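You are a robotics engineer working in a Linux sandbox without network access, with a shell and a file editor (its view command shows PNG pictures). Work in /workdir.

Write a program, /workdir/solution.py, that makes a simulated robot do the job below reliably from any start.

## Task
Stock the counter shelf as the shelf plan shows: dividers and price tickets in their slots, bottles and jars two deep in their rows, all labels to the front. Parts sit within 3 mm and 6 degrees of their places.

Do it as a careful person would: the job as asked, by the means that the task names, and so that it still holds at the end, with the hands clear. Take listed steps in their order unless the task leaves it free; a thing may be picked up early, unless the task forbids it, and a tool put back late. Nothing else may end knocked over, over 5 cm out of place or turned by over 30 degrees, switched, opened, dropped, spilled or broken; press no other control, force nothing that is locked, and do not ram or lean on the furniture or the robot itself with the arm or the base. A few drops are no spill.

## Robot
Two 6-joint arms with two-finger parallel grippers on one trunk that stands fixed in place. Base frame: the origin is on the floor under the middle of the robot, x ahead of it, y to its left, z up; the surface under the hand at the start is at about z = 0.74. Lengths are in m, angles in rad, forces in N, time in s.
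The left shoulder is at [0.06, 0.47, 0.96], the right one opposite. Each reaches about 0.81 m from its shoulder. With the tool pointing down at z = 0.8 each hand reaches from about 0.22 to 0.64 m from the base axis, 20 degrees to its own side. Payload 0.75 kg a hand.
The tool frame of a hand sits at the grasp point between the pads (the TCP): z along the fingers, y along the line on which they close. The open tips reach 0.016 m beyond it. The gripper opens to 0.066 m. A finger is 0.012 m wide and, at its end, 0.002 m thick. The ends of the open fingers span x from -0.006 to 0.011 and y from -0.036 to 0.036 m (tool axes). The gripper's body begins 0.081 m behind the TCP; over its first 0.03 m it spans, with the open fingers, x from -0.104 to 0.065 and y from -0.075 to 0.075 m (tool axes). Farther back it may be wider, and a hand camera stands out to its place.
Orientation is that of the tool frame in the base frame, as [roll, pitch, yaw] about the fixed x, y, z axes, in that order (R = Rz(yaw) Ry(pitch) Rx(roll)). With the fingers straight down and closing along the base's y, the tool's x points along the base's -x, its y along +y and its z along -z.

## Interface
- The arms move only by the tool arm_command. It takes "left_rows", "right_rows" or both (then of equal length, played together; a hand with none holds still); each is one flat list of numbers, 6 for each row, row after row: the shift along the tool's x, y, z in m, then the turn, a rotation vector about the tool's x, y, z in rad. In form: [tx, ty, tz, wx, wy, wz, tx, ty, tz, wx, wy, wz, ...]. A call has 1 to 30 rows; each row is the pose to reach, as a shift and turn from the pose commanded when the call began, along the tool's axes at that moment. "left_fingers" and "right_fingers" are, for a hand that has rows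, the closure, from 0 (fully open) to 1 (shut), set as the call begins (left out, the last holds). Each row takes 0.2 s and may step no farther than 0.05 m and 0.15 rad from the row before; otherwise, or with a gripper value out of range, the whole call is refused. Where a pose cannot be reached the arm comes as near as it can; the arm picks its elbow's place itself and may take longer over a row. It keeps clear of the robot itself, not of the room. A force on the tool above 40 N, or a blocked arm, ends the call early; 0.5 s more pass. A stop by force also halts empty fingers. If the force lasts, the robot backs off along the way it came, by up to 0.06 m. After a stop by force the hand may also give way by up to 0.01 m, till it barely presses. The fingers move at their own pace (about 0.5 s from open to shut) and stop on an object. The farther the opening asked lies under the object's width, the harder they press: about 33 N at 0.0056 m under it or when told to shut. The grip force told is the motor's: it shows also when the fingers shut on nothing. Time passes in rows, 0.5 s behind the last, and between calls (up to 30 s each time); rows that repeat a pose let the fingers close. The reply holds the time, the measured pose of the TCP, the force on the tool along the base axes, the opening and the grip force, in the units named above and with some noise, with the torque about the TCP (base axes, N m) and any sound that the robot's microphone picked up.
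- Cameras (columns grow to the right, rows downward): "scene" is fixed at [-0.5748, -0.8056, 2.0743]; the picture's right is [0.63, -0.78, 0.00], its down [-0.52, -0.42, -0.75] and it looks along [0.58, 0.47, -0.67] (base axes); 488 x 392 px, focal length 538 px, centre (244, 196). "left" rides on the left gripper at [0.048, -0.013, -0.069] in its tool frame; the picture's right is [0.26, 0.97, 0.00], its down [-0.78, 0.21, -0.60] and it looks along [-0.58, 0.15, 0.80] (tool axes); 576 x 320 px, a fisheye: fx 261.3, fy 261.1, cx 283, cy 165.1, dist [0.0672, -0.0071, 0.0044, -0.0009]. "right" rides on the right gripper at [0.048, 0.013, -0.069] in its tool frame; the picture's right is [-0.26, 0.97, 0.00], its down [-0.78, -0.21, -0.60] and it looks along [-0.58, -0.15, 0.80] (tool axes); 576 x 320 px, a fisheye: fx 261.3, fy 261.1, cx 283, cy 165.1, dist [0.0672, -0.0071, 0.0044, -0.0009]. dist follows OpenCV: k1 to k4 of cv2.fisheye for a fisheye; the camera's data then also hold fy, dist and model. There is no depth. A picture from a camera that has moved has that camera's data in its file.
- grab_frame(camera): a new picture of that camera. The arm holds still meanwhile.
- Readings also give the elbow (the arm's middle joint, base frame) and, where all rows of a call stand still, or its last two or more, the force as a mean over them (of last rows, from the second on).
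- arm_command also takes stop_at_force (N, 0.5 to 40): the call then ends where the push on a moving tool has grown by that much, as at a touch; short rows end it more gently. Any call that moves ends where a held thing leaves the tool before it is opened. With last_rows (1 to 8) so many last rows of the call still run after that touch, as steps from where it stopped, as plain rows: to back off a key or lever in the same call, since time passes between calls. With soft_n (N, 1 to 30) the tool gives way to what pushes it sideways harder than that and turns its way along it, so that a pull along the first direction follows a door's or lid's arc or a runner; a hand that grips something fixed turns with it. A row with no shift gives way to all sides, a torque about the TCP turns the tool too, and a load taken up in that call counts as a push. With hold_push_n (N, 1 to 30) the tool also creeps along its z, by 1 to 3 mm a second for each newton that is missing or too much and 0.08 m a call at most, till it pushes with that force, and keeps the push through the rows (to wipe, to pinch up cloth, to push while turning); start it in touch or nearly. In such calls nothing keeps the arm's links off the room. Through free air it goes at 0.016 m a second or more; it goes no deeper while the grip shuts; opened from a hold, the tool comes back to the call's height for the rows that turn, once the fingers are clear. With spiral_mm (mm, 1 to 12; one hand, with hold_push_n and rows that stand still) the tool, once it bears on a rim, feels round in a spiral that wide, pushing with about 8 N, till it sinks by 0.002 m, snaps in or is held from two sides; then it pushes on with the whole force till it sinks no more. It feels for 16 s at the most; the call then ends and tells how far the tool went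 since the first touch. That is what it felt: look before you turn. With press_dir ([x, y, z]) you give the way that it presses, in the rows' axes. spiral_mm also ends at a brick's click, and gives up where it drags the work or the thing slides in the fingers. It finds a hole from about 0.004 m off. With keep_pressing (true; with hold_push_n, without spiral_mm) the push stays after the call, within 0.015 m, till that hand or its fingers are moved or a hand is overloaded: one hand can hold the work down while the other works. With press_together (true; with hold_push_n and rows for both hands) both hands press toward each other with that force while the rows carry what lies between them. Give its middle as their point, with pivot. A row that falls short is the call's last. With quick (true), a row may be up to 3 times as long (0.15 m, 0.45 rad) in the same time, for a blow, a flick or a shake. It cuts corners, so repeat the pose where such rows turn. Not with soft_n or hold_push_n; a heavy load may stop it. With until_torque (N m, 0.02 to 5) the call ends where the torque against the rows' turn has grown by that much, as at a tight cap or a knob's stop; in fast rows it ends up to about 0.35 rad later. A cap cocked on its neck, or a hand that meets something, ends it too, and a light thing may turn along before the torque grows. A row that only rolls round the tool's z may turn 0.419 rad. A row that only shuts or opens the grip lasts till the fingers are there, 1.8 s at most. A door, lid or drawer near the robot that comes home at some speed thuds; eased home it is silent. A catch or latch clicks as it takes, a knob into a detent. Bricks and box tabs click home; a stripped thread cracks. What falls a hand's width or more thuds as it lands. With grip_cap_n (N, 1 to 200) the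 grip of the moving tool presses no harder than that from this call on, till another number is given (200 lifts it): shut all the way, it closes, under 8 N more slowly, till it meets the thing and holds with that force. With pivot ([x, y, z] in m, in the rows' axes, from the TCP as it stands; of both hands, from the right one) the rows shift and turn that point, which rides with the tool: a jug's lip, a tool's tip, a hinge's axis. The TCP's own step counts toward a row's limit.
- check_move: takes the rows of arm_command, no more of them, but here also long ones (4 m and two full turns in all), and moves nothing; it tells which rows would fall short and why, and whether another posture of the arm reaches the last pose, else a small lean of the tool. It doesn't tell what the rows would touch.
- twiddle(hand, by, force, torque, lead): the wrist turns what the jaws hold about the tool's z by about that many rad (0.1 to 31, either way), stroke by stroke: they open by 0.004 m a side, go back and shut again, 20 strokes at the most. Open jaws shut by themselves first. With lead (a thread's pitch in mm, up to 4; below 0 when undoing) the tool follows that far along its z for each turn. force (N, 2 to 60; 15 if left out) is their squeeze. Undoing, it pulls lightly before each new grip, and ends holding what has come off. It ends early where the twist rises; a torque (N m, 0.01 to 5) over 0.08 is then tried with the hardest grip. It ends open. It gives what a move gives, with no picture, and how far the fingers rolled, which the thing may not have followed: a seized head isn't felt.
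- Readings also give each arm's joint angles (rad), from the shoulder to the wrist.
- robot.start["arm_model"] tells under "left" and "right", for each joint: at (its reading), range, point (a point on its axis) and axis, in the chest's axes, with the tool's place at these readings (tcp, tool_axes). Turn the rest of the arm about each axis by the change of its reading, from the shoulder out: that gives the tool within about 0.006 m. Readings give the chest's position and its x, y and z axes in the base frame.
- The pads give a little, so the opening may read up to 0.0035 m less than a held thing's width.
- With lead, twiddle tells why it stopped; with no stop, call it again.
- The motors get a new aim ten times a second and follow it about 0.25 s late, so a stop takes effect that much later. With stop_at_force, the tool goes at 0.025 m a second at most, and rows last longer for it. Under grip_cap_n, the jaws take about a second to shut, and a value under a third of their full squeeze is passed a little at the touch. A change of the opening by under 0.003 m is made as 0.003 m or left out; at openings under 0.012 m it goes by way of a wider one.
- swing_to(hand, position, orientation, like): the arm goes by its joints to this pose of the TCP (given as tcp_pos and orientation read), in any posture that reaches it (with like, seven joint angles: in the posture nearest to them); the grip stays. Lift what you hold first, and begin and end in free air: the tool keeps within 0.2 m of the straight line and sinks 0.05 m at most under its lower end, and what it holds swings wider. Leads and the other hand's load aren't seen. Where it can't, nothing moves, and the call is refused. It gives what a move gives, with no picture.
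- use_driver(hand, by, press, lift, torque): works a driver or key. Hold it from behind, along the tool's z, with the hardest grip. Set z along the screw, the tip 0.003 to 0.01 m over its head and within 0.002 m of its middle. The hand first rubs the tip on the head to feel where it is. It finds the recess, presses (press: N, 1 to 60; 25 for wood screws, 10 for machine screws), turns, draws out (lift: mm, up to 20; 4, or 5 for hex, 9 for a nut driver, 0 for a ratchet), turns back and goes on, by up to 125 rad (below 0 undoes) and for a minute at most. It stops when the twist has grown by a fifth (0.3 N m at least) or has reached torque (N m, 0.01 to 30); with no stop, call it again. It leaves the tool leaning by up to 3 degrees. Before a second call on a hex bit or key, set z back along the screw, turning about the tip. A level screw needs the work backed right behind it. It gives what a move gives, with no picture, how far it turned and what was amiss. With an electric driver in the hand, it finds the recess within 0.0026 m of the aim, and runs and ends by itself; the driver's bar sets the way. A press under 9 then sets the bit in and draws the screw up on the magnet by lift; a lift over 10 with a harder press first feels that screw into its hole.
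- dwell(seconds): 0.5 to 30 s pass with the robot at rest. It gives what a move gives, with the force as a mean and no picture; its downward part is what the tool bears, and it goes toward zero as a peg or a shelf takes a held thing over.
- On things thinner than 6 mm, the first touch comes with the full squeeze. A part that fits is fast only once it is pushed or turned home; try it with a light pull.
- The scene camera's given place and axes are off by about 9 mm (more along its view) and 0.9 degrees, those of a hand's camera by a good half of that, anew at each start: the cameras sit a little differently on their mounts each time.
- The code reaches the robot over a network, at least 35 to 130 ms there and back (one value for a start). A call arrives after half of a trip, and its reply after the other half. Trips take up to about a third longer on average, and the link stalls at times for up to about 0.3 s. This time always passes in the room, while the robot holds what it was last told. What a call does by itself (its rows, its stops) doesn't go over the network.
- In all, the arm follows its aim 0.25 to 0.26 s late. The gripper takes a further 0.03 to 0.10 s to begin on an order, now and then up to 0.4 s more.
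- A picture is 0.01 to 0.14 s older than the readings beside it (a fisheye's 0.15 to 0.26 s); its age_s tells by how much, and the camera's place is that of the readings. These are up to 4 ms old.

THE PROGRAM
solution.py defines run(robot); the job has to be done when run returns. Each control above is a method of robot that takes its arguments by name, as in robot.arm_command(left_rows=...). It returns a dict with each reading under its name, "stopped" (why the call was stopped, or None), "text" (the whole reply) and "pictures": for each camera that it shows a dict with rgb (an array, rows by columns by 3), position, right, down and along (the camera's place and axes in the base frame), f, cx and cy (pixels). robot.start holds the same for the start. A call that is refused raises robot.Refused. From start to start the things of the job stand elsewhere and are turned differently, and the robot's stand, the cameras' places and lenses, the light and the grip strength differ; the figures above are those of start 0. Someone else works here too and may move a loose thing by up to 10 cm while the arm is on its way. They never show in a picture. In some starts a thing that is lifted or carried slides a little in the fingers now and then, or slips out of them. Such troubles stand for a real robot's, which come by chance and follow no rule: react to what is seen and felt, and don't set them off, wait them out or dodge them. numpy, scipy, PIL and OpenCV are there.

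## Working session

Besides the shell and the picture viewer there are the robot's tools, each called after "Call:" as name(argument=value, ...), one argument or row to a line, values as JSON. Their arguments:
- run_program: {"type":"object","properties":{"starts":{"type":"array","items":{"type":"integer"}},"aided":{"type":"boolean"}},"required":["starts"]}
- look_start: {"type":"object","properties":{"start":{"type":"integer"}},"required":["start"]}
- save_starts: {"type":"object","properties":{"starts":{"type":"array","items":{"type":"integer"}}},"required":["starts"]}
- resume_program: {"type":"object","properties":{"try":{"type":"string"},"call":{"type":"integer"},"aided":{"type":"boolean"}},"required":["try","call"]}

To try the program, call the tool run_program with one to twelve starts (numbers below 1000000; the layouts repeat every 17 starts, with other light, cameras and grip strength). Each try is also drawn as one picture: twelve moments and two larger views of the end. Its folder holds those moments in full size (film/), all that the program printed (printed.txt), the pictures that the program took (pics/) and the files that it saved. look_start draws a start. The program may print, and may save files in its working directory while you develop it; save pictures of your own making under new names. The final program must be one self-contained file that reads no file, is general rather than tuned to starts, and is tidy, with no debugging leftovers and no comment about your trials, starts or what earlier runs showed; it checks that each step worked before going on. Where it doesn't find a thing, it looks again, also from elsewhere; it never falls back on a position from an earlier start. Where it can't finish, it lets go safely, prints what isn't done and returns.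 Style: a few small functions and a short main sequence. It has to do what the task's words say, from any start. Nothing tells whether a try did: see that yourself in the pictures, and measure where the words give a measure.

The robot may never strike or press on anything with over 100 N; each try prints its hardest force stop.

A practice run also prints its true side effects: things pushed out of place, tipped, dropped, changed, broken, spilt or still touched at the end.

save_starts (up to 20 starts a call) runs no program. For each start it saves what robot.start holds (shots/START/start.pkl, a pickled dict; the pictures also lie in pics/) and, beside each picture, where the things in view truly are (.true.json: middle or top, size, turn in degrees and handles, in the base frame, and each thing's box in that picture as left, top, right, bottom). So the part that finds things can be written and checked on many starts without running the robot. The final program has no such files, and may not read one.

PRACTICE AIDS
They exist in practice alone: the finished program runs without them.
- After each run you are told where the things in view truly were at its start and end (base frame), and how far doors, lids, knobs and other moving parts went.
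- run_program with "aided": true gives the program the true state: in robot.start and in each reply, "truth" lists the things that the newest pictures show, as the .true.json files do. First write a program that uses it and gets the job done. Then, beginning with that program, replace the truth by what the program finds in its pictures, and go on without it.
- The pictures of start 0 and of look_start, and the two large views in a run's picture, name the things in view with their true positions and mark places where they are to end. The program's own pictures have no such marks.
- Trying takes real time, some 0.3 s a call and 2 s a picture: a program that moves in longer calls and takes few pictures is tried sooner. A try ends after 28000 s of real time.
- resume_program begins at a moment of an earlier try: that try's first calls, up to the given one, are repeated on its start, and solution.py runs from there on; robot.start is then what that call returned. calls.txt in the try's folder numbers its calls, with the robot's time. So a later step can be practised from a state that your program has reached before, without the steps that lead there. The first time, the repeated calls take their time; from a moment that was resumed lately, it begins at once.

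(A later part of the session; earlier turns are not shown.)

```bash
cd /workdir && cat src/c_arm.py src/d_shelf.py
```

```text
# ---------------------------------------------------------------- an arm

OPEN, PAD = .066, np.array([.004, 0, .011])
# Balls (x, y, z, radius) in the tool frame: along a finger's two ridges and its knuckle, and in the left hand's body.
FINGER_BALLS = np.array([(x, 1 + .22 * d, 15 - d, 1.5 + .2 * d) for d in (0, 3, 7, 12, 18, 25, 34, 45, 58)
                         for x in (8, -.14 * d)] + [(17, 14, -53, 13), (10, 14, -70, 14), (-13, 14, -62, 14)]) / 1000
HAND_BALLS = np.array([(0, y, -102, 26) for y in (-54, -27, 0, 27, 54)] + [(52, -13, -82, 15), (36, -13, -95, 13)]
                      + [(-80, y, -118, 27) for y in (-14, 14)] + [(-48, 0, -125, 26), (0, 0, -150, 42), (0, 0, -200, 45)]) / 1000
# The trunk in the base frame: its bar, and the two shoulders on it.
TRUNK = [block((-.3, -.62, 0), (.177, .62, .84))] + [solid for side in (1, -1) for solid in (
    block((-.1, .4 * side, 0), (.162, .54 * side, .9)), column(.08, -.2, .06, pose(shoulder(side))))]


def hand_balls(opening, side):
    return (np.vstack([*both_fingers(FINGER_BALLS[:, :3], opening), HAND_BALLS[:, :3] * (1, side, 1)]),
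            np.r_[FINGER_BALLS[:, 3], FINGER_BALLS[:, 3], HAND_BALLS[:, 3]])


def comfort(q):
    """How far joint angles keep from their limits, a straight elbow and a straight wrist; -1 out of reach."""
    margins = np.concatenate([q - LIMITS[0] - .08, LIMITS[1] - q - (.08, .04, .08, .08, .08, .08), (q[..., 2:3] - ELBOW_BEND - .18) * .45, q[..., 4:5] - .18], -1)
    return np.nan_to_num(margins.min(-1), nan=-1)


def smooth(path):
    return comfort(path).min() > -.07 and abs(np.diff(path, axis=0)).max() < .3


class Arm:
    """One arm with its calibration. q is what the motors read, T the true place of the tool, hold the load's place in it."""

    def __init__(self, robot, name):
        self.robot, self.name, self.side = robot, name, 1 if name == 'left' else -1
        self.base, self.offset = np.eye(4), np.zeros(6)
        along, right = unit(np.array([-.577, .153 * self.side, .802])), np.array([.256 * self.side, .967, 0])
        right = unit(right - along * (right @ along))
        self.mount = pose((.048, -.013 * self.side, -.0695), np.c_[right, np.cross(along, right), along])
        self.heading, self.bias = np.ones(6), np.zeros(6)
        self.other = self.load = self.hold = self.open_view = None
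        self.read(robot.start)
        self.command = self.target = self.q

    def read(self, reply):
        """Take the readings; the finer reading of the TCP smooths the encoders' steps."""
        q = np.delete(reply[self.name + '_joint angles'], 2)
        at = np.array(reply[self.name + '_tcp_pos'])
        self.q = q + solve(lambda d: (links(self.side, q + d)[2][:3, 3] - at) / .00015, [.0006] * 6, rounds=1, outlier=1e3)[0]
        self.opening = reply[self.name + '_opening']
        if self.load:
            self.load.T = self.T @ self.hold

    def tool(self, q):
        return self.base @ links(self.side, q + self.offset)[2]

    @property
    def T(self):
        return self.tool(self.q)

    @property
    def shoulder(self):
        return apply(self.base, shoulder(self.side))

    @property
    def home(self):
        return self.base @ pose((.24, .47 * self.side, 1.06), aim(0, 0))

    def joints(self, T):
        return inverse_kinematics(self.side, inv(self.base) @ T) - self.offset

    def drawn_in(self, T, stretch=.595):
        """Tool poses moved level toward the shoulder as far as it takes to bring them within reach."""
        w = T[..., :3, 3] - HAND * T[..., :3, 2] - self.shoulder
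        out = np.hypot(w[..., 0], w[..., 1])
        too_far = np.maximum(out - np.sqrt(np.maximum(stretch ** 2 - w[..., 2] ** 2, 0)), 0)
        return shifted(T, -w * (1, 1, 0) * (too_far / out)[..., None])

    def raised(self, T, height):
        """Joint angles for a tool pose, with only the shoulder lifted by this height."""
        return self.joints(T) - np.eye(6)[1] * height / np.hypot(*(T[:2, 3] - self.shoulder[:2]))

    def balls(self, q, opening):
        """Middles and radii of balls that fill the forearm, the fingers and the hand."""
        elbow, _, tool = (self.base @ T for T in links(self.side, q + self.offset))
        forearm = apply(elbow, np.outer(np.linspace(.05, FOREARM, 7), Z))
        local, radii = hand_balls(opening, self.side)
        return np.concatenate([forearm, apply(tool, local)], -2), np.r_[[.04] * 7, radii]

    def solids(self, q=None, opening=None):
        return [ball(*b) for b in zip(*self.balls(self.q if q is None else q, self.opening if opening is None else opening))]

    def clearance(self, q, opening, solids, load=()):
        """The room between the arm and the solids or the trunk, with a load given as solids in the tool frame."""
        solids = [*solids, *((self.base @ T, half, radius) for T, half, radius in TRUNK)]
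        room = gap(*self.balls(q, opening), solids)
        for points in map(skin, load):
            room = np.minimum(room, gap(apply(self.tool(q), points), np.zeros(len(points)), solids))
        return room

    def look(self):
        return View(self.robot.grab_frame(camera=self.name)['pictures'][self.name], self)

    def lag(self, q, heading):
        """By how much joints that move this way rest off their command, from friction and weight."""
        out = np.hypot(*(links(self.side, q)[1][:2, 3] - shoulder(self.side)[:2]))
        rising = np.array([.002, .012 + .066 * out, .016, .002, .002, .003])
        falling = np.array([-.002, .004, .001, -.001, -.002, -.003])
        return np.where(heading < 0, rising, falling) + self.bias

    def swing(self, q):
        T = links(self.side, q)[2]
        self.read(self.robot.swing_to(hand=self.name, position=T[:3, 3].tolist(), like=np.insert(q, 2, 0).tolist(),
                                      orientation=Rotation.from_matrix(T[:3, :3]).as_euler('xyz').tolist()))
        self.command, self.target = q, self.q

    def send(self, commands, opening=None):
        """Play joint commands as rows, putting in more rows where a step would be too long."""
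        rows, options = [self.command], {}
        for q in commands:
            step = between(*links(self.side, np.array([rows[-1], q]))[2])
            count = int(max(np.linalg.norm(step[:3]) / .04, np.linalg.norm(step[3:]) / .12)) + 1
            rows += list(np.linspace(rows[-1], q, count + 1)[1:])
        if opening is not None:
            options[self.name + '_fingers'] = float(np.clip(1 - opening / OPEN, 0, 1))
        for first in range(0, len(rows) - 1, 30):
            poses = links(self.side, np.array(rows[first:first + 31]))[2]
            options[self.name + '_rows'] = between(poses[0], poses[1:]).ravel().tolist()
            reply = self.robot.arm_command(**options)
            self.read(reply)
            self.command = rows[first + len(poses) - 1]
            if reply['stopped'] or 'out of reach' in reply['text']:
                self.swing(self.q)
                raise Trouble(f'the {self.name} arm {reply["stopped"] or "falls short"}')

    def grip(self, opening):
        self.send([self.command] * 2, opening)

    def follow(self, path, rest=1, opening=None):
        """Lead the joints along a path, with each command set ahead by the joint's lag."""
        commands, before = [], self.target
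        for q in path:
            moving = abs(q - before) > .001
            self.heading = np.where(moving, np.sign(q - before), self.heading)
            before = np.where(moving, q, before)
            commands.append(q - self.lag(q, self.heading))
        self.target = path[-1]
        self.send(commands + commands[-1:] * rest, opening)

    def straight(self, q, goal):
        """Joint angles along the tool's straight way from q to a pose."""
        start = self.tool(q)
        step = between(start, goal)
        t = np.linspace(0, 1, int(max(np.linalg.norm(step[:3]) / .005, np.linalg.norm(step[3:]) / .03)) + 2)[:, None]
        return self.joints(start @ pose(t * step[:3], Rotation.from_rotvec(t * step[3:]).as_matrix()))

    def paced(self, path, pace):
        """The path in rows that each move the tool by about pace."""
        T = self.tool(path)
        step = between(T[:-1], T[1:])
        size = np.max([np.linalg.norm(step[:, :3], axis=1), np.linalg.norm(step[:, 3:], axis=1) / 3, abs(np.diff(path, axis=0)).max(1) / 4], 0)
        length = np.r_[0, np.cumsum(size + 1e-9)]
        at = np.linspace(0, length[-1], int(length[-1] / pace) + 2)[1:]
        return np.stack([np.interp(at, length, joint) for joint in path.T], 1)

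    def line(self, goal, pace=.012):
        path = self.straight(self.target, goal)
        if np.isnan(path).any():
            raise Trouble(f'the {self.name} arm does not reach that far')
        self.follow(self.paced(path, pace))

    def miss(self, target, point):
        """How far a point of the tool frame rests off the arc on which the shoulder lowers it through its place, and how far above."""
        now, there, lower = apply(self.tool(np.array([self.q, target, target + np.eye(6)[1] * .001])), [point])[:, 0]
        return now - there - (lower - there) * (1, 1, 0) * (now - there)[2] / (lower - there)[2]

    def settle(self, target, point, within, tries=5):
        """Rest with a point of the tool frame at its place for these joint angles. Joints stick, so each try starts afresh from above."""
        goal = self.tool(target)
        back = self.joints(self.drawn_in(shifted(goal, Z * .008), .604)) - target
        back[2:] = np.copysign(np.maximum(abs(back[2:]), .014), back[2:])
        for attempt in range(tries + 1):
            self.follow([target + back * s for s in (1, 1, .7, .45, .25, .1, 0)] if attempt else self.paced(np.array([self.target, target]), .004))
            if np.linalg.norm(self.miss(target, point) / within) < 1:
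                return True
            self.bias = self.bias + .5 * (self.q - target).clip(-.02, .02)
        return False

    def levelled(self, path):
        """A path with the wrist set so that what is upright at its start stays upright, where the wrist allows it."""
        T = self.tool(path)
        up = T[:, :3, :3] @ T[0, 2, :3]
        swing = unit(np.cross(up, Z) + 1e-12) * np.arccos(up[:, 2:].clip(-1, 1))
        R = Rotation.from_rotvec(swing - np.linspace(0, 1, len(path))[:, None] * swing[-1]).as_matrix() @ T[:, :3, :3]
        level = self.joints(pose(T[:, :3, 3] + HAND * (R[:, :, 2] - T[:, :3, 2]), R))
        return level if smooth(level) else path

    def direct_route(self, start, goal, solids, opening, load):
        """Legs of a clear way between two postures: up or back, across, and down again."""
        ends = self.tool(np.array([start, goal]))
        margins = np.minimum(self.clearance(np.array([start, goal]), opening, solids, load) - .004, .018)
        for height in np.arange(ends[:, 2, 3].min(), 1.25, .025):
            for back, stretch in (0, .602), (0, .56), (0, .5), (.07, .58):
                tops = self.drawn_in(shifted(ends, np.outer(np.maximum(height - ends[:, 2, 3], 0), Z) - back * ends[:, :3, 2]), stretch)
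                up, down = self.straight(start, tops[0]), self.straight(goal, tops[1])[::-1]
                if smooth(up) and smooth(down):
                    across = np.linspace(up[-1], down[0], 40)
                    across = self.levelled(across) if load else across
                    if all(self.clearance(leg, opening, solids, load).min() > margin for leg, margin in zip((across, up, down), (.018, *margins))):
                        return [leg for leg in (up, across, down) if np.ptp(leg, axis=0).max() > .01] or [np.array([start, goal])]
        return None

    def route(self, start, goal, solids, opening=OPEN, load=()):
        """Legs of a clear way between two postures, by way of home where need be; None if there is none."""
        if np.isnan([start, goal]).any():
            return None
        legs = self.direct_route(start, goal, solids, opening, load)
        if legs:
            return legs
        home = self.joints(pose(self.home[:3, 3], self.tool(start)[:3, :3]) if load else self.home)
        legs = comfort(home) > 0 and self.direct_route(start, home, solids, opening, load)
        rest = legs and self.direct_route(home, goal, solids, opening, load)
        return legs + rest if rest else None

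    def go(self, goal, solids):
        """Go to a posture by a clear way, more slowly with a load."""
        legs = self.route(self.target, goal, solids, self.opening, self.load.solids(self.hold) if self.load else ())
        if legs is None:
            raise Trouble(f'the {self.name} arm finds no clear way')
        self.bias = np.zeros(6)
        self.follow(np.vstack([np.vstack([self.paced(leg, .024 if self.load else .036), leg[-1]]) for leg in legs]))

    def face(self, marks, toward, reach, solids):
        """Go where the camera shows the marks past the fingers, as nearly as can be from this far off in the direction toward."""
        choices = lattice(np.radians(np.arange(-180, 180, 12)), np.radians(np.arange(0, 111, 10)), np.radians([0, 90, 180, 270]),
                          (-.3, -.08, .15), (.8, 1, 1.25, 1.6, 2.1))
        R = aim(*choices[:, :3].T)
        camera = R @ self.mount[:3, :3]
        back = -camera @ turn(0, -choices[:, 3])[:, :, 2:]
        eyes = np.mean(marks, 0) + back[..., 0] * reach * choices[:, 4:]
        q = self.joints(pose(eyes - R @ self.mount[:3, 3], R))
        cost = (3 * ((back[..., 0] - unit(np.array(toward, float))) ** 2).sum(1) + abs(np.log(choices[:, 4])) + .3 * abs(choices[:, 3] + .08)
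                + .05 * abs(q - self.q).sum(1) + .1 * np.maximum(abs(q[:, 3]) - 1.5, 0))
        fit = np.flatnonzero(comfort(q) > 0)
        fit = fit[np.argsort(cost[fit])][:2000]
        fit = fit[self.clearance(q[fit], OPEN, solids) > .022]
        shown = self.open_view.sees(self.open_view.project((marks - eyes[fit, None]) @ camera[fit], np.eye(4)))
        shown &= ~hidden(eyes[fit, None], marks, [solid for solid in solids if distance(marks, solid).min() > 0])
        for k in fit[np.argsort(cost[fit] - 3 * shown.mean(1))][:12]:
            if self.route(self.target, q[k], solids):
                if self.opening < OPEN - .003:
                    self.grip(OPEN)
                return self.go(q[k], solids)
        raise Trouble(f'the {self.name} arm finds no place to look from')
# ---------------------------------------------------------------- the shelf, and calibration on it

COUNTER, FLOOR, RAIL_TOP, SIDE_TOP, BACK_TOP = .740, .770, .782, .815, .8395
RAIL, DEPTH, INNER, OUTER = .020, .160, .200, .206
DIVIDER_SLOTS = (.12, .04, -.04, -.12)
TICKET_SLOTS = {'coriander': .12, 'tandoori': 0., 'herb': -.08, 'cheese': -.16}
SHELF = [block((0, -OUTER, COUNTER), (RAIL, OUTER, RAIL_TOP - .001)),
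         block((DEPTH, -OUTER, COUNTER), (DEPTH + .006, OUTER, BACK_TOP)),
         block((RAIL, INNER, COUNTER), (DEPTH, OUTER, SIDE_TOP)),
         block((RAIL, -INNER, COUNTER), (DEPTH, -OUTER, SIDE_TOP))]
REDDER, LESS_RED, DARKER, LIGHTER, ANY = (0, -.6, -.4), (1, 0, 0), (-.4, -.3, -.3), (.4, .3, .3), (0, 0, 0)


def slot_edges(eye, middle, half, counts, colour):
    out = []
    for axis in (0, 1):
        for sign in (1, -1):
            normal = np.eye(3)[axis] * sign
            along = np.eye(3)[1 - axis] * half[1 - axis] * (.9 if counts[axis] > 2 else .5)
            p = np.array(middle) + normal * half[axis] - Z * .00045
            if (eye - p) @ normal > eye[2] - p[2]:
                p += .00045 * (normal + Z)
            out.append(edge(p - along, p + along, counts[axis], -normal, colour))
    return out


def shelf_edges(eye):
    """The shelf's edges that show well from this place."""
    out = [edge((DEPTH, -INNER, FLOOR), (DEPTH, INNER, FLOOR), 40, -X, LIGHTER),
           edge((DEPTH, -OUTER, BACK_TOP), (DEPTH, OUTER, BACK_TOP), 30, -Z, DARKER)]
    if not -.01 < eye[0] < 0:
        out.append(edge((0, -OUTER, RAIL_TOP), (0, OUTER, RAIL_TOP), 40, X, LESS_RED if eye[0] < 0 else REDDER))
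    if not RAIL < eye[0] < 2 * RAIL:
        out.append(edge((RAIL, -OUTER, RAIL_TOP), (RAIL, OUTER, RAIL_TOP), 40, -X, REDDER if eye[0] < RAIL else LESS_RED))
    if not 0 < eye[0] < RAIL:
        x, z = (0, COUNTER + .001) if eye[0] < 0 else (RAIL, FLOOR)
        out.append(edge((x, -OUTER, z), (x, OUTER, z), 30, Z, REDDER))
    for s in (1, -1):
        within = s * eye[1] < OUTER
        out.append(edge((.002, s * OUTER, RAIL_TOP), (RAIL - .002, s * OUTER, RAIL_TOP), 4, -s * Y, REDDER if within else LESS_RED))
        out.append(edge((2 * RAIL, s * INNER, FLOOR), (DEPTH - .005, s * INNER, FLOOR), 8, -s * Y, LIGHTER))
        if within and eye[0] < -.02:
            out.append(edge((0, s * OUTER, COUNTER + .005), (0, s * OUTER, RAIL_TOP - .003), 4, -s * Y, REDDER))
        if s * eye[1] < INNER - .02:
            out.append(edge((RAIL + .005, s * INNER, SIDE_TOP), (DEPTH - .005, s * INNER, SIDE_TOP), 8, -Z, DARKER))
    for y in DIVIDER_SLOTS:
        out += slot_edges(eye, (.0898, y, FLOOR), (.0622, .0025), (1, 12), DARKER)
    for y in TICKET_SLOTS.values():
        out += slot_edges(eye, (.0098, y, RAIL_TOP), (.003, .0308), (7, 2), (-1, 0, 0))
    return np.vstack(out)


def seek_shelf(view, span, step):
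    """The camera's place after a search for the red rail, the pale floor and the slots, within span of the guess."""
    r, g, b = cv2.split(cv2.GaussianBlur(view.rgb, (0, 0), 1.5) + 8)
    red, pale = np.float32((r > 1.7 * g) & (r > 1.6 * b)), np.float32((b > 1.05 * r) & (b > 110) & (b < 1.5 * r))
    lines = cv2.morphologyEx(np.log(g), cv2.MORPH_BLACKHAT, np.ones((11, 11))).clip(0, .3) / .3
    lines = cv2.GaussianBlur(lines * cv2.dilate(pale, np.ones((9, 9))), (0, 0), 2)
    clues = [(lattice((.003, .017), np.linspace(-.2, .2, 21), [RAIL_TOP]), 4 * red - 2),
             (lattice(np.arange(.035, .16, .03), np.linspace(-.19, .19, 14), [FLOOR]), pale - .5),
             (lattice(np.arange(.035, .15, .02), DIVIDER_SLOTS, [FLOOR]), 4 * lines),
             (lattice((.005, .015), (-.22, -.215, .215, .22), [RAIL_TOP]), -2 * red)]
    shifts = lattice(np.arange(-span, span, step), np.arange(-span, span, step), [0])
    yaws = np.radians(np.arange(-4, 4.1, 2) if span < .1 else np.arange(-12, 12.1, 3))
    score = np.array([sum(sample(image * view.free, view.project(P @ turn(2, yaw).T + shifts[:, None])).sum(1)
                          for P, image in clues) for yaw in yaws])
    i, k = np.unravel_index(score.argmax(), score.shape)
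    return inv(upright(*shifts[k], yaws[i])) @ view.T


def track_shelf(view, T, reaches, boxes=(), spread=(.01,) * 3 + (.04,) * 3):
    """Fit the camera's place to the shelf's edges. Gives it, its information and the share of edges that agree."""
    guess, x = T, None
    for reach in reaches:
        edges = shelf_edges(T[:3, 3])
        edges = edges[view.sees(view.project(edges[:, :3], T)) & ~hidden(T[:3, 3], edges[:, :3], SHELF + list(boxes))]
        uv, normal, strength = find_edges(view, edges, T, reach)
        good = (strength > 3) & view.sees(uv)
        x, H, r = solve(lambda x: ((view.project(edges[good, :3], nudge(guess, x)) - uv[good]) * normal[good]).sum(1) * 4 / reach, spread, x)
        T = nudge(guess, x)
    return T, H, (abs(r) < 2).sum() / max(len(edges), 60)


def fit_mount(arm, views):
    """The camera's place on the hand, from the open fingers' outline in the mean of some pictures."""
    view = views[0]
    grey = np.mean([v.rgb for v in views], (0, 3), np.float32)
    edges = np.vstack([part for a, b, c, d in both_fingers(FINGER_OUTLINE, view.opening)
                       for part in (edge(a, a + .95 * (b - a), 16, X), edge((3 * b + c) / 4, (b + 3 * c) / 4, 4, Z),
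                                    edge(c + .06 * (d - c), d, 16, -X))])
    edges[:, 6:9] = np.cross(edges[:, 3:6], edges[:, :3] - arm.mount[:3, 3]) * np.sign(-edges[:, 1:2])
    uv, normal = edge_normals(view, edges, arm.mount)
    shifts = lattice(*[np.arange(-.016, .0161, .001)] * 3)
    tries = view.project(edges[:, :3] - shifts[:, None], arm.mount)
    light = np.log(cv2.GaussianBlur(grey, (0, 0), 1.5) + 15)
    score = np.minimum(sample(light, tries + 2.5 * normal) - sample(light, tries - 2.5 * normal), .6).mean(1)
    x = np.r_[shifts[score.argmax()] @ arm.mount[:3, :3], 0, 0, 0]
    for reach in (6, 4, 3, 2):
        uv, normal = edge_normals(view, edges, nudge(arm.mount, x))
        steps, values = strips(grey, uv, normal, reach)
        offset, strength = strongest(steps, np.gradient(values, axis=1), reach)
        uv, good = uv + offset[:, None] * normal, strength > 2
        x, H, r = solve(lambda x: ((view.project(edges[good, :3], nudge(arm.mount, x)) - uv[good]) * normal[good]).sum(1) * 2,
                        [.005] * 6, x, outlier=reach / 2)
    if (abs(r) < 2).sum() < 40:
        raise Trouble(f'the {arm.name} camera does not show its fingers')
    return nudge(arm.mount, x), H


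def whitening(information, floor):
    """The matrix that puts an error in units of its spread, given a fit's information and a further covariance."""
    return np.linalg.cholesky(inv(inv(information) + floor)).T


def fit_arm(arm, sightings, mount, mount_information):
    """Fit the joints' offsets, the base's place and the camera's mount to the camera places found on the shelf."""
    q, seen = np.array([s[0] for s in sightings]), np.array([s[1] for s in sightings])
    weights = []
    for joints, T, H in sightings:
        J = jacobian(lambda d: between(T, arm.tool(joints + d) @ mount), np.zeros(6))[1]
        weights.append(whitening(H / 4, J @ J.T * .0008 ** 2 + np.diag([.0002] * 3 + [.0005] * 3) ** 2))
    mount_weight = whitening(mount_information / 4, np.diag([.0001] * 3 + [.0005] * 3) ** 2)
    level = upright(*arm.base[:2, 3], 0, yaw_of(arm.base))

    def take(x):
        arm.offset, arm.base, arm.mount = np.r_[0, x[:5]], nudge(level, x[5:11]), nudge(mount, x[11:])

    def errors(x):
        take(x)
        return np.r_[np.einsum('nij,nj->ni', weights, between(seen, arm.tool(q) @ arm.mount)).ravel(), mount_weight @ x[11:]]

    spread = [.01, .01, .05, .05, .05] + [.2, .2, .003, .0005, .0005, .2] + [.003] * 3 + [.006] * 3
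    x = solve(errors, spread, outlier=1e3)[0]
    x, _, r = solve(errors, spread, x, outlier=2.5)
    take(x)
    return np.sqrt((r[:-6].reshape(-1, 6) ** 2).mean(1))


def unsurveyed():
    """Room that the goods and the posters may fill, for as long as they have not been looked at."""
    return [block((-.3, -.8, .7), (.6, .8, .85)), block((0, .2, .7), (.6, .8, .945)), block((.25, -.8, .7), (.6, .15, 1.02))]


def first_sighting(arm, view, span):
    """The best fit of the shelf in a view; the slots repeat, so the lanes beside the best guess are tried as well."""
    if span > .1:
        view.T = seek_shelf(view, span, .008)
    guess = seek_shelf(view, .04, .003)
    fits = [track_shelf(view, shifted(guess, Y * shift), (8, 8, 6, 4, 3, 2, 2)) for shift in ((0, -.08, .08) if span > .1 else (0,))]
    return max(fits, key=lambda fit: fit[2])


def find_shelf(arm):
    """Set the arm's base roughly, from a picture taken high over the counter."""
    for x, y, heading in (.36, .06, -.3), (.42, -.02, -.6), (.32, .16, 0), (.44, .14, -.3):
        T = arm.drawn_in(pose((x, y * arm.side, 1.08), aim(heading * arm.side, .75, np.pi)))
        arm.swing(inverse_kinematics(arm.side, T))
        arm.grip(OPEN)
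        arm.base = upright(-.48, 0, 0)
        view = arm.look()
        T, _, share = first_sighting(arm, view, .2)
        if share > .7:
            seen = T @ inv(arm.T @ arm.mount)
            ahead = apply(inv(seen), (DEPTH / 2, 0, FLOOR))
            arm.base = shifted(arm.base, ((DEPTH / 2, 0, FLOOR) - ahead) * (1, 1, 0))
            return view
    raise Trouble(f'the {arm.name} camera does not find the shelf')


def calibrate(arm):
    """Look at the shelf in many postures, and fit the arm's model to what is seen."""
    views = [find_shelf(arm)]
    for heading, tilt, roll in np.radians([(60, 45, 220), (20, 60, 180), (-20, 60, 180), (-40, 60, 220), (-60, 15, 220),
                                           (-60, 0, 40), (60, 15, 40), (60, 30, -40)]):
        R = aim(-heading * arm.side, tilt, roll * arm.side)
        ray = R @ (-.33, .09 * arm.side, .94)
        eye = np.array([.06, .05 * arm.side, FLOOR]) - ray * .26 / -ray[2]
        for lift in (0, .03, .06):
            q = arm.joints(arm.drawn_in(pose(eye + lift * Z - R @ arm.mount[:3, 3], R), .585))
            if comfort(q) > 0 and arm.clearance(q, OPEN, unsurveyed()) > .03 and arm.route(arm.q, q, unsurveyed()):
                arm.go(q, unsurveyed())
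                views.append(arm.look())
                break
    mount, information = fit_mount(arm, views)
    arm.mount, sightings = mount, {}
    for view in views + views:
        view.locate(arm)
        T, H, share = track_shelf(view, view.T, (6, 4, 3, 2, 2)) if len(sightings) > 3 else first_sighting(arm, view, .04)
        if share > .72:
            sightings[view] = view.q, T, H
            errors = fit_arm(arm, list(sightings.values()), mount, information)
    if len(sightings) < 5 or np.median(errors) > 2:
        raise Trouble(f'the {arm.name} arm cannot be calibrated on the shelf')
    arm.open_view = views[-1]
```

```bash
cd /workdir && cat src/e_things.py src/f_containers.py; cut -c1-200 src/f_aLabels.py | head -12
```

```text
# ---------------------------------------------------------------- the goods

class Thing:
    """One of the goods. T is the pose of the middle of its top; its print faces its own -y."""
    STANDING = (.005, .005, .0007, .01, .004, .1)

    def __init__(self, T, name=None):
        self.T, self.name, self.stocked = T, name, False

    def __str__(self):
        return ' '.join(filter(None, (self.name, type(self).__name__.lower())))

    def marks(self):
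        """Points on its upper part that a look should take in."""
        return np.vstack([skin(solid) for solid in self.solids()])[::2]

    def identify(self, views, solids):
        """Name the thing by its colours, and tell whether they fit its kind."""
        return True

    def visible_edges(self, view, T, solids):
        edges = self.edges(apply(inv(T), view.T[:3, 3]))
        return edges[view.shows(apply(T, edges[:, :3]), solids)]

    def ways(self, place):
        """The poses in which it sits rightly in a place."""
        return [place]

    def off(self, place):
        """How far it is from sitting in a place, as a share of what is allowed."""
        twists = between(np.array(self.ways(place)), self.T)
        return np.maximum(np.linalg.norm(twists[:, :3], axis=1) / .003, np.linalg.norm(twists[:, 3:], axis=1) / np.radians(6)).min()

    def moved(self, frame, twist):
        return nudge(frame, twist) @ inv(frame) @ self.T

    def search(self, views, solids, frame, twists):
        """The twist, among these that move it along the frame's axes, with which its edges show most strongly."""
        score = 0
        for view in views:
            edges = self.visible_edges(view, self.T, solids)
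            uv, normal = edge_normals(view, edges, inv(self.T) @ view.T)
            J = jacobian(lambda x: (view.project(edges[:, :3], inv(self.moved(frame, x)) @ view.T) * normal).sum(1), np.zeros(6))[1]
            steps, slope = edge_slopes(view, edges, uv, normal, 40)
            slope = np.sqrt(slope.clip(0, 25)) * view.sees(uv[:, None] + steps[:, None] * normal[:, None])
            at = np.rint((twists @ J.T - steps[0]) * 2).astype(int).clip(0, len(steps) - 1)
            score = score + slope[np.arange(len(edges)), at].sum(1)
        return twists[np.argmax(score)]

    def track(self, views, solids, frame, spread, x=np.zeros(6), reaches=(4, 3, 2, 2)):
        """Fit the pose to the edges in the views, by a twist x along the frame's axes. Gives it and the share of edges that agree."""
        for reach in reaches:
            T, found, count = self.moved(frame, x), [], 0
            for view in views:
                edges = self.visible_edges(view, T, solids)
                uv, normal, strength = find_edges(view, edges, inv(T) @ view.T, reach)
                good = (strength > 2.5) & view.sees(uv)
                found.append((view, edges[good, :3], uv[good], normal[good]))
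                count += len(edges)
            x, _, r = solve(lambda x: np.concatenate([((view.project(P, inv(self.moved(frame, x)) @ view.T) - uv) * normal).sum(1)
                                                      for view, P, uv, normal in found]) * 3 / reach, spread, x)
        return self.moved(frame, x), (abs(r) < 1.8).sum() / max(count, 20)


class Plate(Thing):
    """A flat part: LENGTH along its x, THICK along its y."""
    LIFT, HELD = .04, (.004, .0005, .004, .005, .08, .005)

    def solids(self, T=None):
        x, y, T = self.LENGTH / 2, self.THICK / 2, self.T if T is None else T
        return [block((cut - x, -y, -self.HEIGHT), (x - cut, y, cut - self.ROUND / 2), T) for cut in {0, self.ROUND / 2}]

    @classmethod
    def grasps(cls):
        """Tool poses with the pads on the two faces, just under the top, and a cost for each."""
        heading, tilt, roll, shift = lattice((0, np.pi), np.radians(np.arange(0, 76, 5)), (0, np.pi), cls.SHIFTS).T
        R = aim(heading, tilt, roll)
        return pose(np.outer(shift * np.cos(heading), X) - .013 * Z - R @ PAD, R), .2 * abs(tilt - .4) + .5 * abs(shift) / cls.LENGTH

    def off(self, place):
        """How far it is from sitting in a slot, as a share of what is allowed; the slot itself guides it sideways and lengthwise."""
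        twist = min(between(np.array(self.ways(place)), self.T), key=np.linalg.norm)
        return abs(twist / (.008, .008, .004, .2, .1, .1)).max()

    def outline(self):
        """Corners (x, 0, z), clockwise as seen from the front."""
        arc = np.linspace(0, np.pi / 2, 4 if self.ROUND else 1)
        right = np.c_[self.LENGTH / 2 - self.ROUND * (1 - np.sin(arc)), 0 * arc, -self.ROUND * (1 - np.cos(arc))]
        right = np.vstack([right, (self.LENGTH / 2, 0, -self.HEIGHT)])
        return np.vstack([right[::-1] * (-1, 1, 1), right])

    def edges(self, eye):
        """Seen from the side, the outline of the face; seen from above, both edges of the top and the ends."""
        corners, out, frontal = self.outline(), [], abs(eye[1]) > .55 * np.linalg.norm(eye)
        ahead = np.roll(corners, -1, 0)
        normals = np.cross(unit(ahead - corners), Y)
        facing = ((eye - corners) * normals).sum(1) > 0
        for k, (a, b, normal) in enumerate(zip(corners, ahead, normals)):
            count = int(np.linalg.norm(b - a) / .004) + 1
            for side in (1, -1):
                shift, face_shows = Y * side * self.THICK / 2, side * eye[1] > self.THICK / 2
                if face_shows and frontal:
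                    out.append(edge(a + shift, b + shift, count, -normal, self.face_step(normal, side)))
                elif face_shows and facing[k]:
                    out.append(edge(a + shift, b + shift, count, -side * Y, LIGHTER if normal[2] > .7 else ANY))
                elif (face_shows or facing[k]) and not frontal:
                    out.append(edge(a + shift, b + shift, count, -normal if face_shows else -side * Y))
            if facing[k] != facing[k - 1] and not frontal:
                out.append(edge(a - Y * self.THICK / 4, a + Y * self.THICK / 4, 3, -normal - normals[k - 1]))
        return np.vstack(out)

    @classmethod
    def candidates(cls, view, middle, span):
        """Poses, best first, at which the view shows a pale strip like this part's top edge."""
        size, gap, length = int(span * 2000), int(cls.THICK * 1000) + 1, int((cls.LENGTH - cls.ROUND) * 1000)
        red, _, blue, free = cv2.split(view.from_above(middle, span, cls.STORED))
        layers = cv2.merge([np.log(blue + 10) - .6 * np.log(red + 10), np.float32(blue > .8 * red), free])
        found = []
        for yaw in np.arange(-90, 90, 1.5):
            M = cv2.getRotationMatrix2D((size / 2, size / 2), yaw, 1)
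            shade, pale, free = cv2.split(cv2.blur(cv2.warpAffine(layers, M, (size, size)), (5, 3)))
            ridge = np.minimum(shade - np.roll(shade, gap, 0), shade - np.roll(shade, -gap, 0)).clip(-.05, .15) / .15
            ridge *= pale * cv2.erode(free, np.ones((2 * gap + 1, 1)))
            beyond = cv2.blur(ridge, (14, 1)).clip(0)
            score = cv2.blur(ridge, (length, 1)) - .3 * (np.roll(beyond, length // 2 + 14, 1) + np.roll(beyond, -length // 2 - 14, 1))
            for v, u in np.argwhere((score > .4) & (score == cv2.dilate(score, np.ones((15, 31))))):
                xy = cv2.invertAffineTransform(M) @ (u, v, 1) / 1000 + middle[:2] - span
                found.append((score[v, u], upright(*xy, cls.STORED, np.radians(yaw))))
        out = []
        for _, T in sorted(found, key=lambda f: -f[0]):
            if all((abs(between(other, T)[:2]) > (.8 * cls.LENGTH, .012)).any() for other in out):
                out.append(T)
        return out

    def colours(self, views, solids, depths):
        """Logarithms of the colours that show on the top edge (depth 0) or on the faces, against each view's brightness."""
        out = [np.zeros((1, 3))]
        for view in views:
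            eye = apply(inv(self.T), view.T[:3, 3])
            points = apply(self.T, lattice(np.linspace(-.44, .44, 25) * self.LENGTH, [any(depths) * np.sign(eye[1]) * self.THICK / 2], -np.array(depths)))
            if abs(eye[1]) > .1 * eye[2] or not any(depths):
                out.append(np.log(sample(view.rgb, view.project(points[view.shows(points, solids)])) + 10) - np.log(view.brightness))
        return np.vstack(out)


class Divider(Plate):
    LENGTH, THICK, HEIGHT, ROUND, STORED = .124, .004, .064, .014, .810
    COUNT, ALIKE, SOUGHT_AT, SPREAD = 4, 4, (-.05, .32, .8), (.08, .08, 0)
    GRIPPED, OPENING, SUNK, DIP, SHIFTS = .003, .024, .014, .09, (0, -.015, -.03, -.042)
    SEEN_FROM = (-.3, -.4, 1), (-.6, .5, 1), (-.8, -.6, 1), (0, 0, 1), (-1, 0, 1)

    def places(self):
        return [upright(.0898, y, FLOOR + self.HEIGHT - self.SUNK) for y in DIVIDER_SLOTS]

    @staticmethod
    def face_step(normal, side):
        return DARKER

    def ways(self, place):
        return [place, place @ upright(0, 0, 0, np.pi)]

    def identify(self, views, solids):
        top, face = (np.median(self.colours(views, solids, depths), 0) for depths in ([0], (.007, .012, .02)))
        return top[2] > top[0] - .05 and face.mean() + .1 < top.mean() < .35 and face.mean() < -.12 and face[2] > face[0] - .4


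class Ticket(Plate):
    LENGTH, THICK, HEIGHT, ROUND, STORED = .060, .005, .048, 0, .796
    COUNT, ALIKE, SOUGHT_AT, SPREAD = 4, 1, (-.09, 0, .79), (.04, .18, 0)
    GRIPPED, OPENING, SUNK, DIP, SHIFTS = .004, .018, .012, .13, (.01, 0, -.01, -.02)
    SEEN_FROM = (-.8, -.1, 1), (-1, .1, .6), (-.4, 0, 1), (-.8, -.6, 1), (-.8, .6, 1)
    # The logarithms of red to green and of green to blue in each header, against the white top edge.
    HEADERS = {'coriander': (-.04, -.05), 'tandoori': (.55, .1), 'herb': (-.17, .21), 'cheese': (.18, .46)}

    def places(self):
        return [upright(.0098, TICKET_SLOTS[self.name], RAIL_TOP + self.HEIGHT - self.SUNK, -np.pi / 2)]

    @staticmethod
    def face_step(normal, side):
        return (0, -.3, -.7) if normal[2] > .7 and side < 0 else ANY

    def edges(self, eye):
        header = edge((-.027, -.0025, -.017), (.027, -.0025, -.017), 10, -Z, (0, .3, .7))
        return np.vstack([super().edges(eye)] + [header] * int(eye[1] < -.4 * eye[2]))

    def identify(self, views, solids):
        self.T = self.T @ upright(0, 0, 0, np.pi * (self.T[0, 1] < 0))
        top, header = np.median(self.colours(views, solids, [0]), 0), self.colours(views, solids, (.005, .009, .013))
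        header = np.median(header[header.min(1) <= np.median(header.min(1))], 0) - top
        self.name = min(self.HEADERS, key=lambda name: np.linalg.norm(np.diff(header) + self.HEADERS[name]))
        self.dev = header, top  # DEV
        return top.mean() > .1 and top[2] > top[0] - .22 and header.min() < -.6
TURNS = 72
LANES = {'coriander': (.08, .16), 'tandoori': (0,), 'herb': (-.08,), 'cheese': (-.16,)}
ROWS = .125, .055


def rim(radius, z, angles, inward, colour):
    """Edge rows along a level circle. Inward is given as (outward from the axis, up)."""
    out = np.c_[np.cos(angles), np.sin(angles), 0 * angles]
    return np.c_[out * radius + Z * z, np.cross(Z, out), out * inward[0] + Z * inward[1], np.tile(colour, (len(angles), 1))]


def flanks(eye, radius, top, bottom, count, colour):
    """Edge rows along the two sides of an upright cylinder's outline."""
    angles = np.arctan2(eye[1], eye[0]) + np.arccos(min(radius / np.hypot(*eye[:2]), 1)) * np.array([1, -1])
    return [edge(radius * out + Z * top, radius * out + Z * bottom, count, -out, colour) for out in turn(2, angles) @ X]


class Container(Thing):
    """A bottle or a jar, with a coloured cap."""
    STANDING, HELD, LIFT = (.005, .005, .0007, .001, .001, 1e-4), (.004, .0015, .004, .02, .08, .001), .065

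    def places(self):
        return [upright(x, y, FLOOR + self.HEIGHT, -np.pi / 2) for x in ROWS for y in LANES[self.name]]

    def solids(self, T=None):
        return [column(radius, low, high, self.T if T is None else T) for radius, low, high in self.PROFILE]

    @classmethod
    def grasps(cls):
        """Tool poses with the pads on the cap, by tilt and roll and then by heading, and a cost for each tilt and roll."""
        tilt, roll = lattice(np.radians(np.arange(0, 91, 10)), (0, np.pi)).T
        R = aim(np.arange(TURNS) * 2 * np.pi / TURNS, tilt[:, None], roll[:, None])
        return pose(-.011 * Z - R @ PAD, R), .1 * abs(tilt - .7)

    def cap_edges(self, eye):
        toward, half = np.arctan2(eye[1], eye[0]), np.arccos(min(self.CAP / np.hypot(*eye[:2]), 1))
        angles = np.linspace(-np.pi, np.pi, int(self.CAP * 1600), endpoint=False)
        near = abs(angles) < half
        out = [rim(self.CAP - .0003, -.0003, toward + angles[~near if eye[2] > 0 else near], (-1, -.1), self.TINT)]
        if half:
            out += [rim(self.CAP, -self.SKIRT, toward + angles[abs(angles) < half - .3], (0, 1), self.TINT),
                    *flanks(eye, self.CAP, -.003, .003 - self.SKIRT, 5, self.TINT)]
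        return out

    def edges(self, eye):
        out = self.cap_edges(eye)
        top, bottom = self.LABEL
        if np.hypot(*eye[:2]) > self.RADIUS + .4 * (eye[2] - top):
            out += [*flanks(eye, self.RADIUS + .0002, top - .002, bottom - .006, 12, (0, 0, 0)),
                    rim(self.RADIUS, top, np.arctan2(eye[1], eye[0]) + np.linspace(-1, 1, 15), (0, -1), (0, .3, .7))]
        return np.vstack(out)

    def unwrap(self, view, heights, solids):
        """The colours all round the body, degree by degree from behind, and how well each of them shows."""
        out = turn(2, np.radians(np.arange(360) + .5)) @ Y
        points = apply(self.T, out * self.RADIUS + Z * heights[:, None, None])
        to_eye = view.T[:3, 3] - points
        facing = (unit(to_eye) * (out @ self.T[:3, :3].T)).sum(-1).clip(.15) - .15
        return sample(view.rgb, view.project(points)) + 8, facing / np.linalg.norm(to_eye, axis=-1) * view.shows(points, solids)

    def ink(self, view, solids):
        """How much darker than the paper the label is, in eight rows, and how well each place shows."""
        rgb, weight = self.unwrap(view, np.linspace(*self.LABEL, 36)[2:-2], solids)
        light = np.float32(np.log(rgb @ (.25, .25, .5)))
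        paper = cv2.blur(cv2.dilate(light * (weight > 0), np.ones((17, 9))), (9, 5))
        dark = np.sqrt((paper - light).clip(.04, .9)).reshape(8, 4, 360).mean(1)
        return gaussian_filter1d(dark, 1, mode='wrap'), weight.reshape(8, 4, 360).min(1)

    def read_label(self, views, solids=()):
        """The turn about its axis by which the label's print stands off this pose, and how well the print matches."""
        pattern = np.array([[SHADES.index(c) for c in row] for row in LABELS[self.name]], float)
        pattern = gaussian_filter1d(pattern.repeat(3, 1), 1.2, mode='wrap')
        patterns = np.array([np.roll(pattern, shift, 1) for shift in range(-180, 180)])
        score, total = np.zeros(360), 1e-9
        for view in views:
            ink, weight = self.ink(view, solids)
            a, b = (x - (x * weight).sum(-1, keepdims=True) / (weight.sum(-1, keepdims=True) + 1e-9) for x in (patterns, ink))
            match = (a * b * weight).sum((1, 2)) / np.sqrt((a * a * weight).sum((1, 2)) * (b * b * weight).sum() + 1e-9)
            score, total = score + match * weight.sum() * min((weight > 0).sum() / 500, 1), total + weight.sum()
        return np.radians(score.argmax() - 180), score.max() / total

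    @classmethod
    def candidates(cls, view, middle, span):
        """Poses, best first, at which the view shows a disc like this kind's cap."""
        image, radius = view.from_above(middle, span, cls.STORED), cls.CAP * 1000
        free = image[..., 3].copy()
        tint = cls.tinted(image[..., :3] + 8) * free
        reach = np.hypot(*np.indices((81, 81)) - 40)
        disc, ring = np.float32(reach < radius - 1), np.float32(abs(reach - radius - 3) < 2)
        inside = cv2.filter2D(tint, -1, disc / disc.sum())
        covered = inside / (cv2.filter2D(free, -1, disc / disc.sum()) + 1e-3)
        score = covered - .5 * cv2.filter2D(tint, -1, ring / ring.sum())
        out = []
        peaks = np.argwhere((score == cv2.dilate(score, np.ones((21, 21)))) & (score > .62) & (covered > .9) & (inside > .5))
        for v, u in sorted(peaks, key=lambda peak: -score[tuple(peak)]):
            T = upright(*middle[:2] - span + (u / 1000, v / 1000), cls.STORED)
            if all(np.linalg.norm(T - other) > 2 * cls.RADIUS - .01 for other in out):
                out.append(T)
        return out


class Jar(Container):
    RADIUS, HEIGHT, CAP, SKIRT, STORED, TINT = .027, .088, .026, .021, .832, (-.4, -.3, .7)
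    PROFILE, LABEL = [(RADIUS, -HEIGHT, 0)], (-.039, -.070)
    COUNT, ALIKE, SOUGHT_AT, SPREAD = 6, 6, (.03, -.36, .82), (.12, .08, 0)
    GRIPPED, OPENING = .051, OPEN
    SEEN_FROM = (-.5, .3, 1), (-.4, -.6, 1), (-1, 0, 1), (0, 0, 1), (0, .7, 1)
    # The logarithms of red to green and of green to blue in each dip.
    HUES = {'tandoori': (1, .35), 'herb': (-.45, 1), 'cheese': (.35, 1)}

    def identify(self, views, solids):
        heights = np.r_[np.arange(-.038, -.026, .002), np.arange(-.079, -.072, .002)]
        rgb, weight = (np.concatenate(part) for part in zip(*(self.unwrap(view, heights, solids) for view in views)))
        hue = -np.diff(np.log(rgb))
        hue = (hue * (weight * (hue ** 2).sum(-1) * (rgb.argmin(-1) == 2))[..., None]).sum((0, 1))
        self.name = max(self.HUES, key=lambda name: hue @ unit(np.array(self.HUES[name])))
        return True

    @staticmethod
    def tinted(rgb):
        return rgb[..., 2] > 1.8 * rgb[..., :2].max(-1)


class Bottle(Container):
    RADIUS, HEIGHT, CAP, SKIRT, STORED, TINT = .0235, .196, .0145, .022, .940, (.7, -.4, -.3)
    PROFILE, LABEL = [(RADIUS, -HEIGHT, -.055), (.019, -.055, -.035), (CAP, -.035, 0)], (-.113, -.166)
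    COUNT, ALIKE, SOUGHT_AT, SPREAD = 4, 4, (.2, .31, .92), (.09, .08, 0)
    GRIPPED, OPENING = .028, .048
    SEEN_FROM = (-.6, -.3, 1), (-1, .4, .8), (-.7, -.7, .7), (-.2, 0, 1), (-1, 0, .5)

    def identify(self, views, solids):
        self.name = 'coriander'
        return True

    @staticmethod
    def tinted(rgb):
        return (rgb[..., 0] > 2 * rgb[..., 1:].max(-1)) & (rgb[..., 0] > 90)


SHADES = ' .:-+*#@'
# The print all round each label, from behind to behind in steps of 3 degrees.
LABELS = {
    'coriander': [
        '                                              .:---:::::----::::::----::..              .............                   ',
        '                                                .......::................               ..::::::::::::::.               ',
        '                        ......     ......      ..::::::::.:::::::::::...     ...::::..  ...          ..                 ',
        '                        .........:+#@@@##+:    .::::::::::::::---:::::::..   .-+*###*-:..........                       ',
        '                               ..-*#@@@@#*:.        ..::::::::::::.        .:--+*####+-..   ...........                 ',
        '                           ......:-**##**-.         ..:::::::::::::......  .:-+**#***-:..   .........::..               ',
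        '                        .......    .-++++-..     ..-+**##############*+-:.....:-*#*+-:...............::::               ',
        '                        ..........:-***-:.......:-*#@@@@@@@@@@@@@@@@#*-:........ ....   ..::::::::....:::               '],
```

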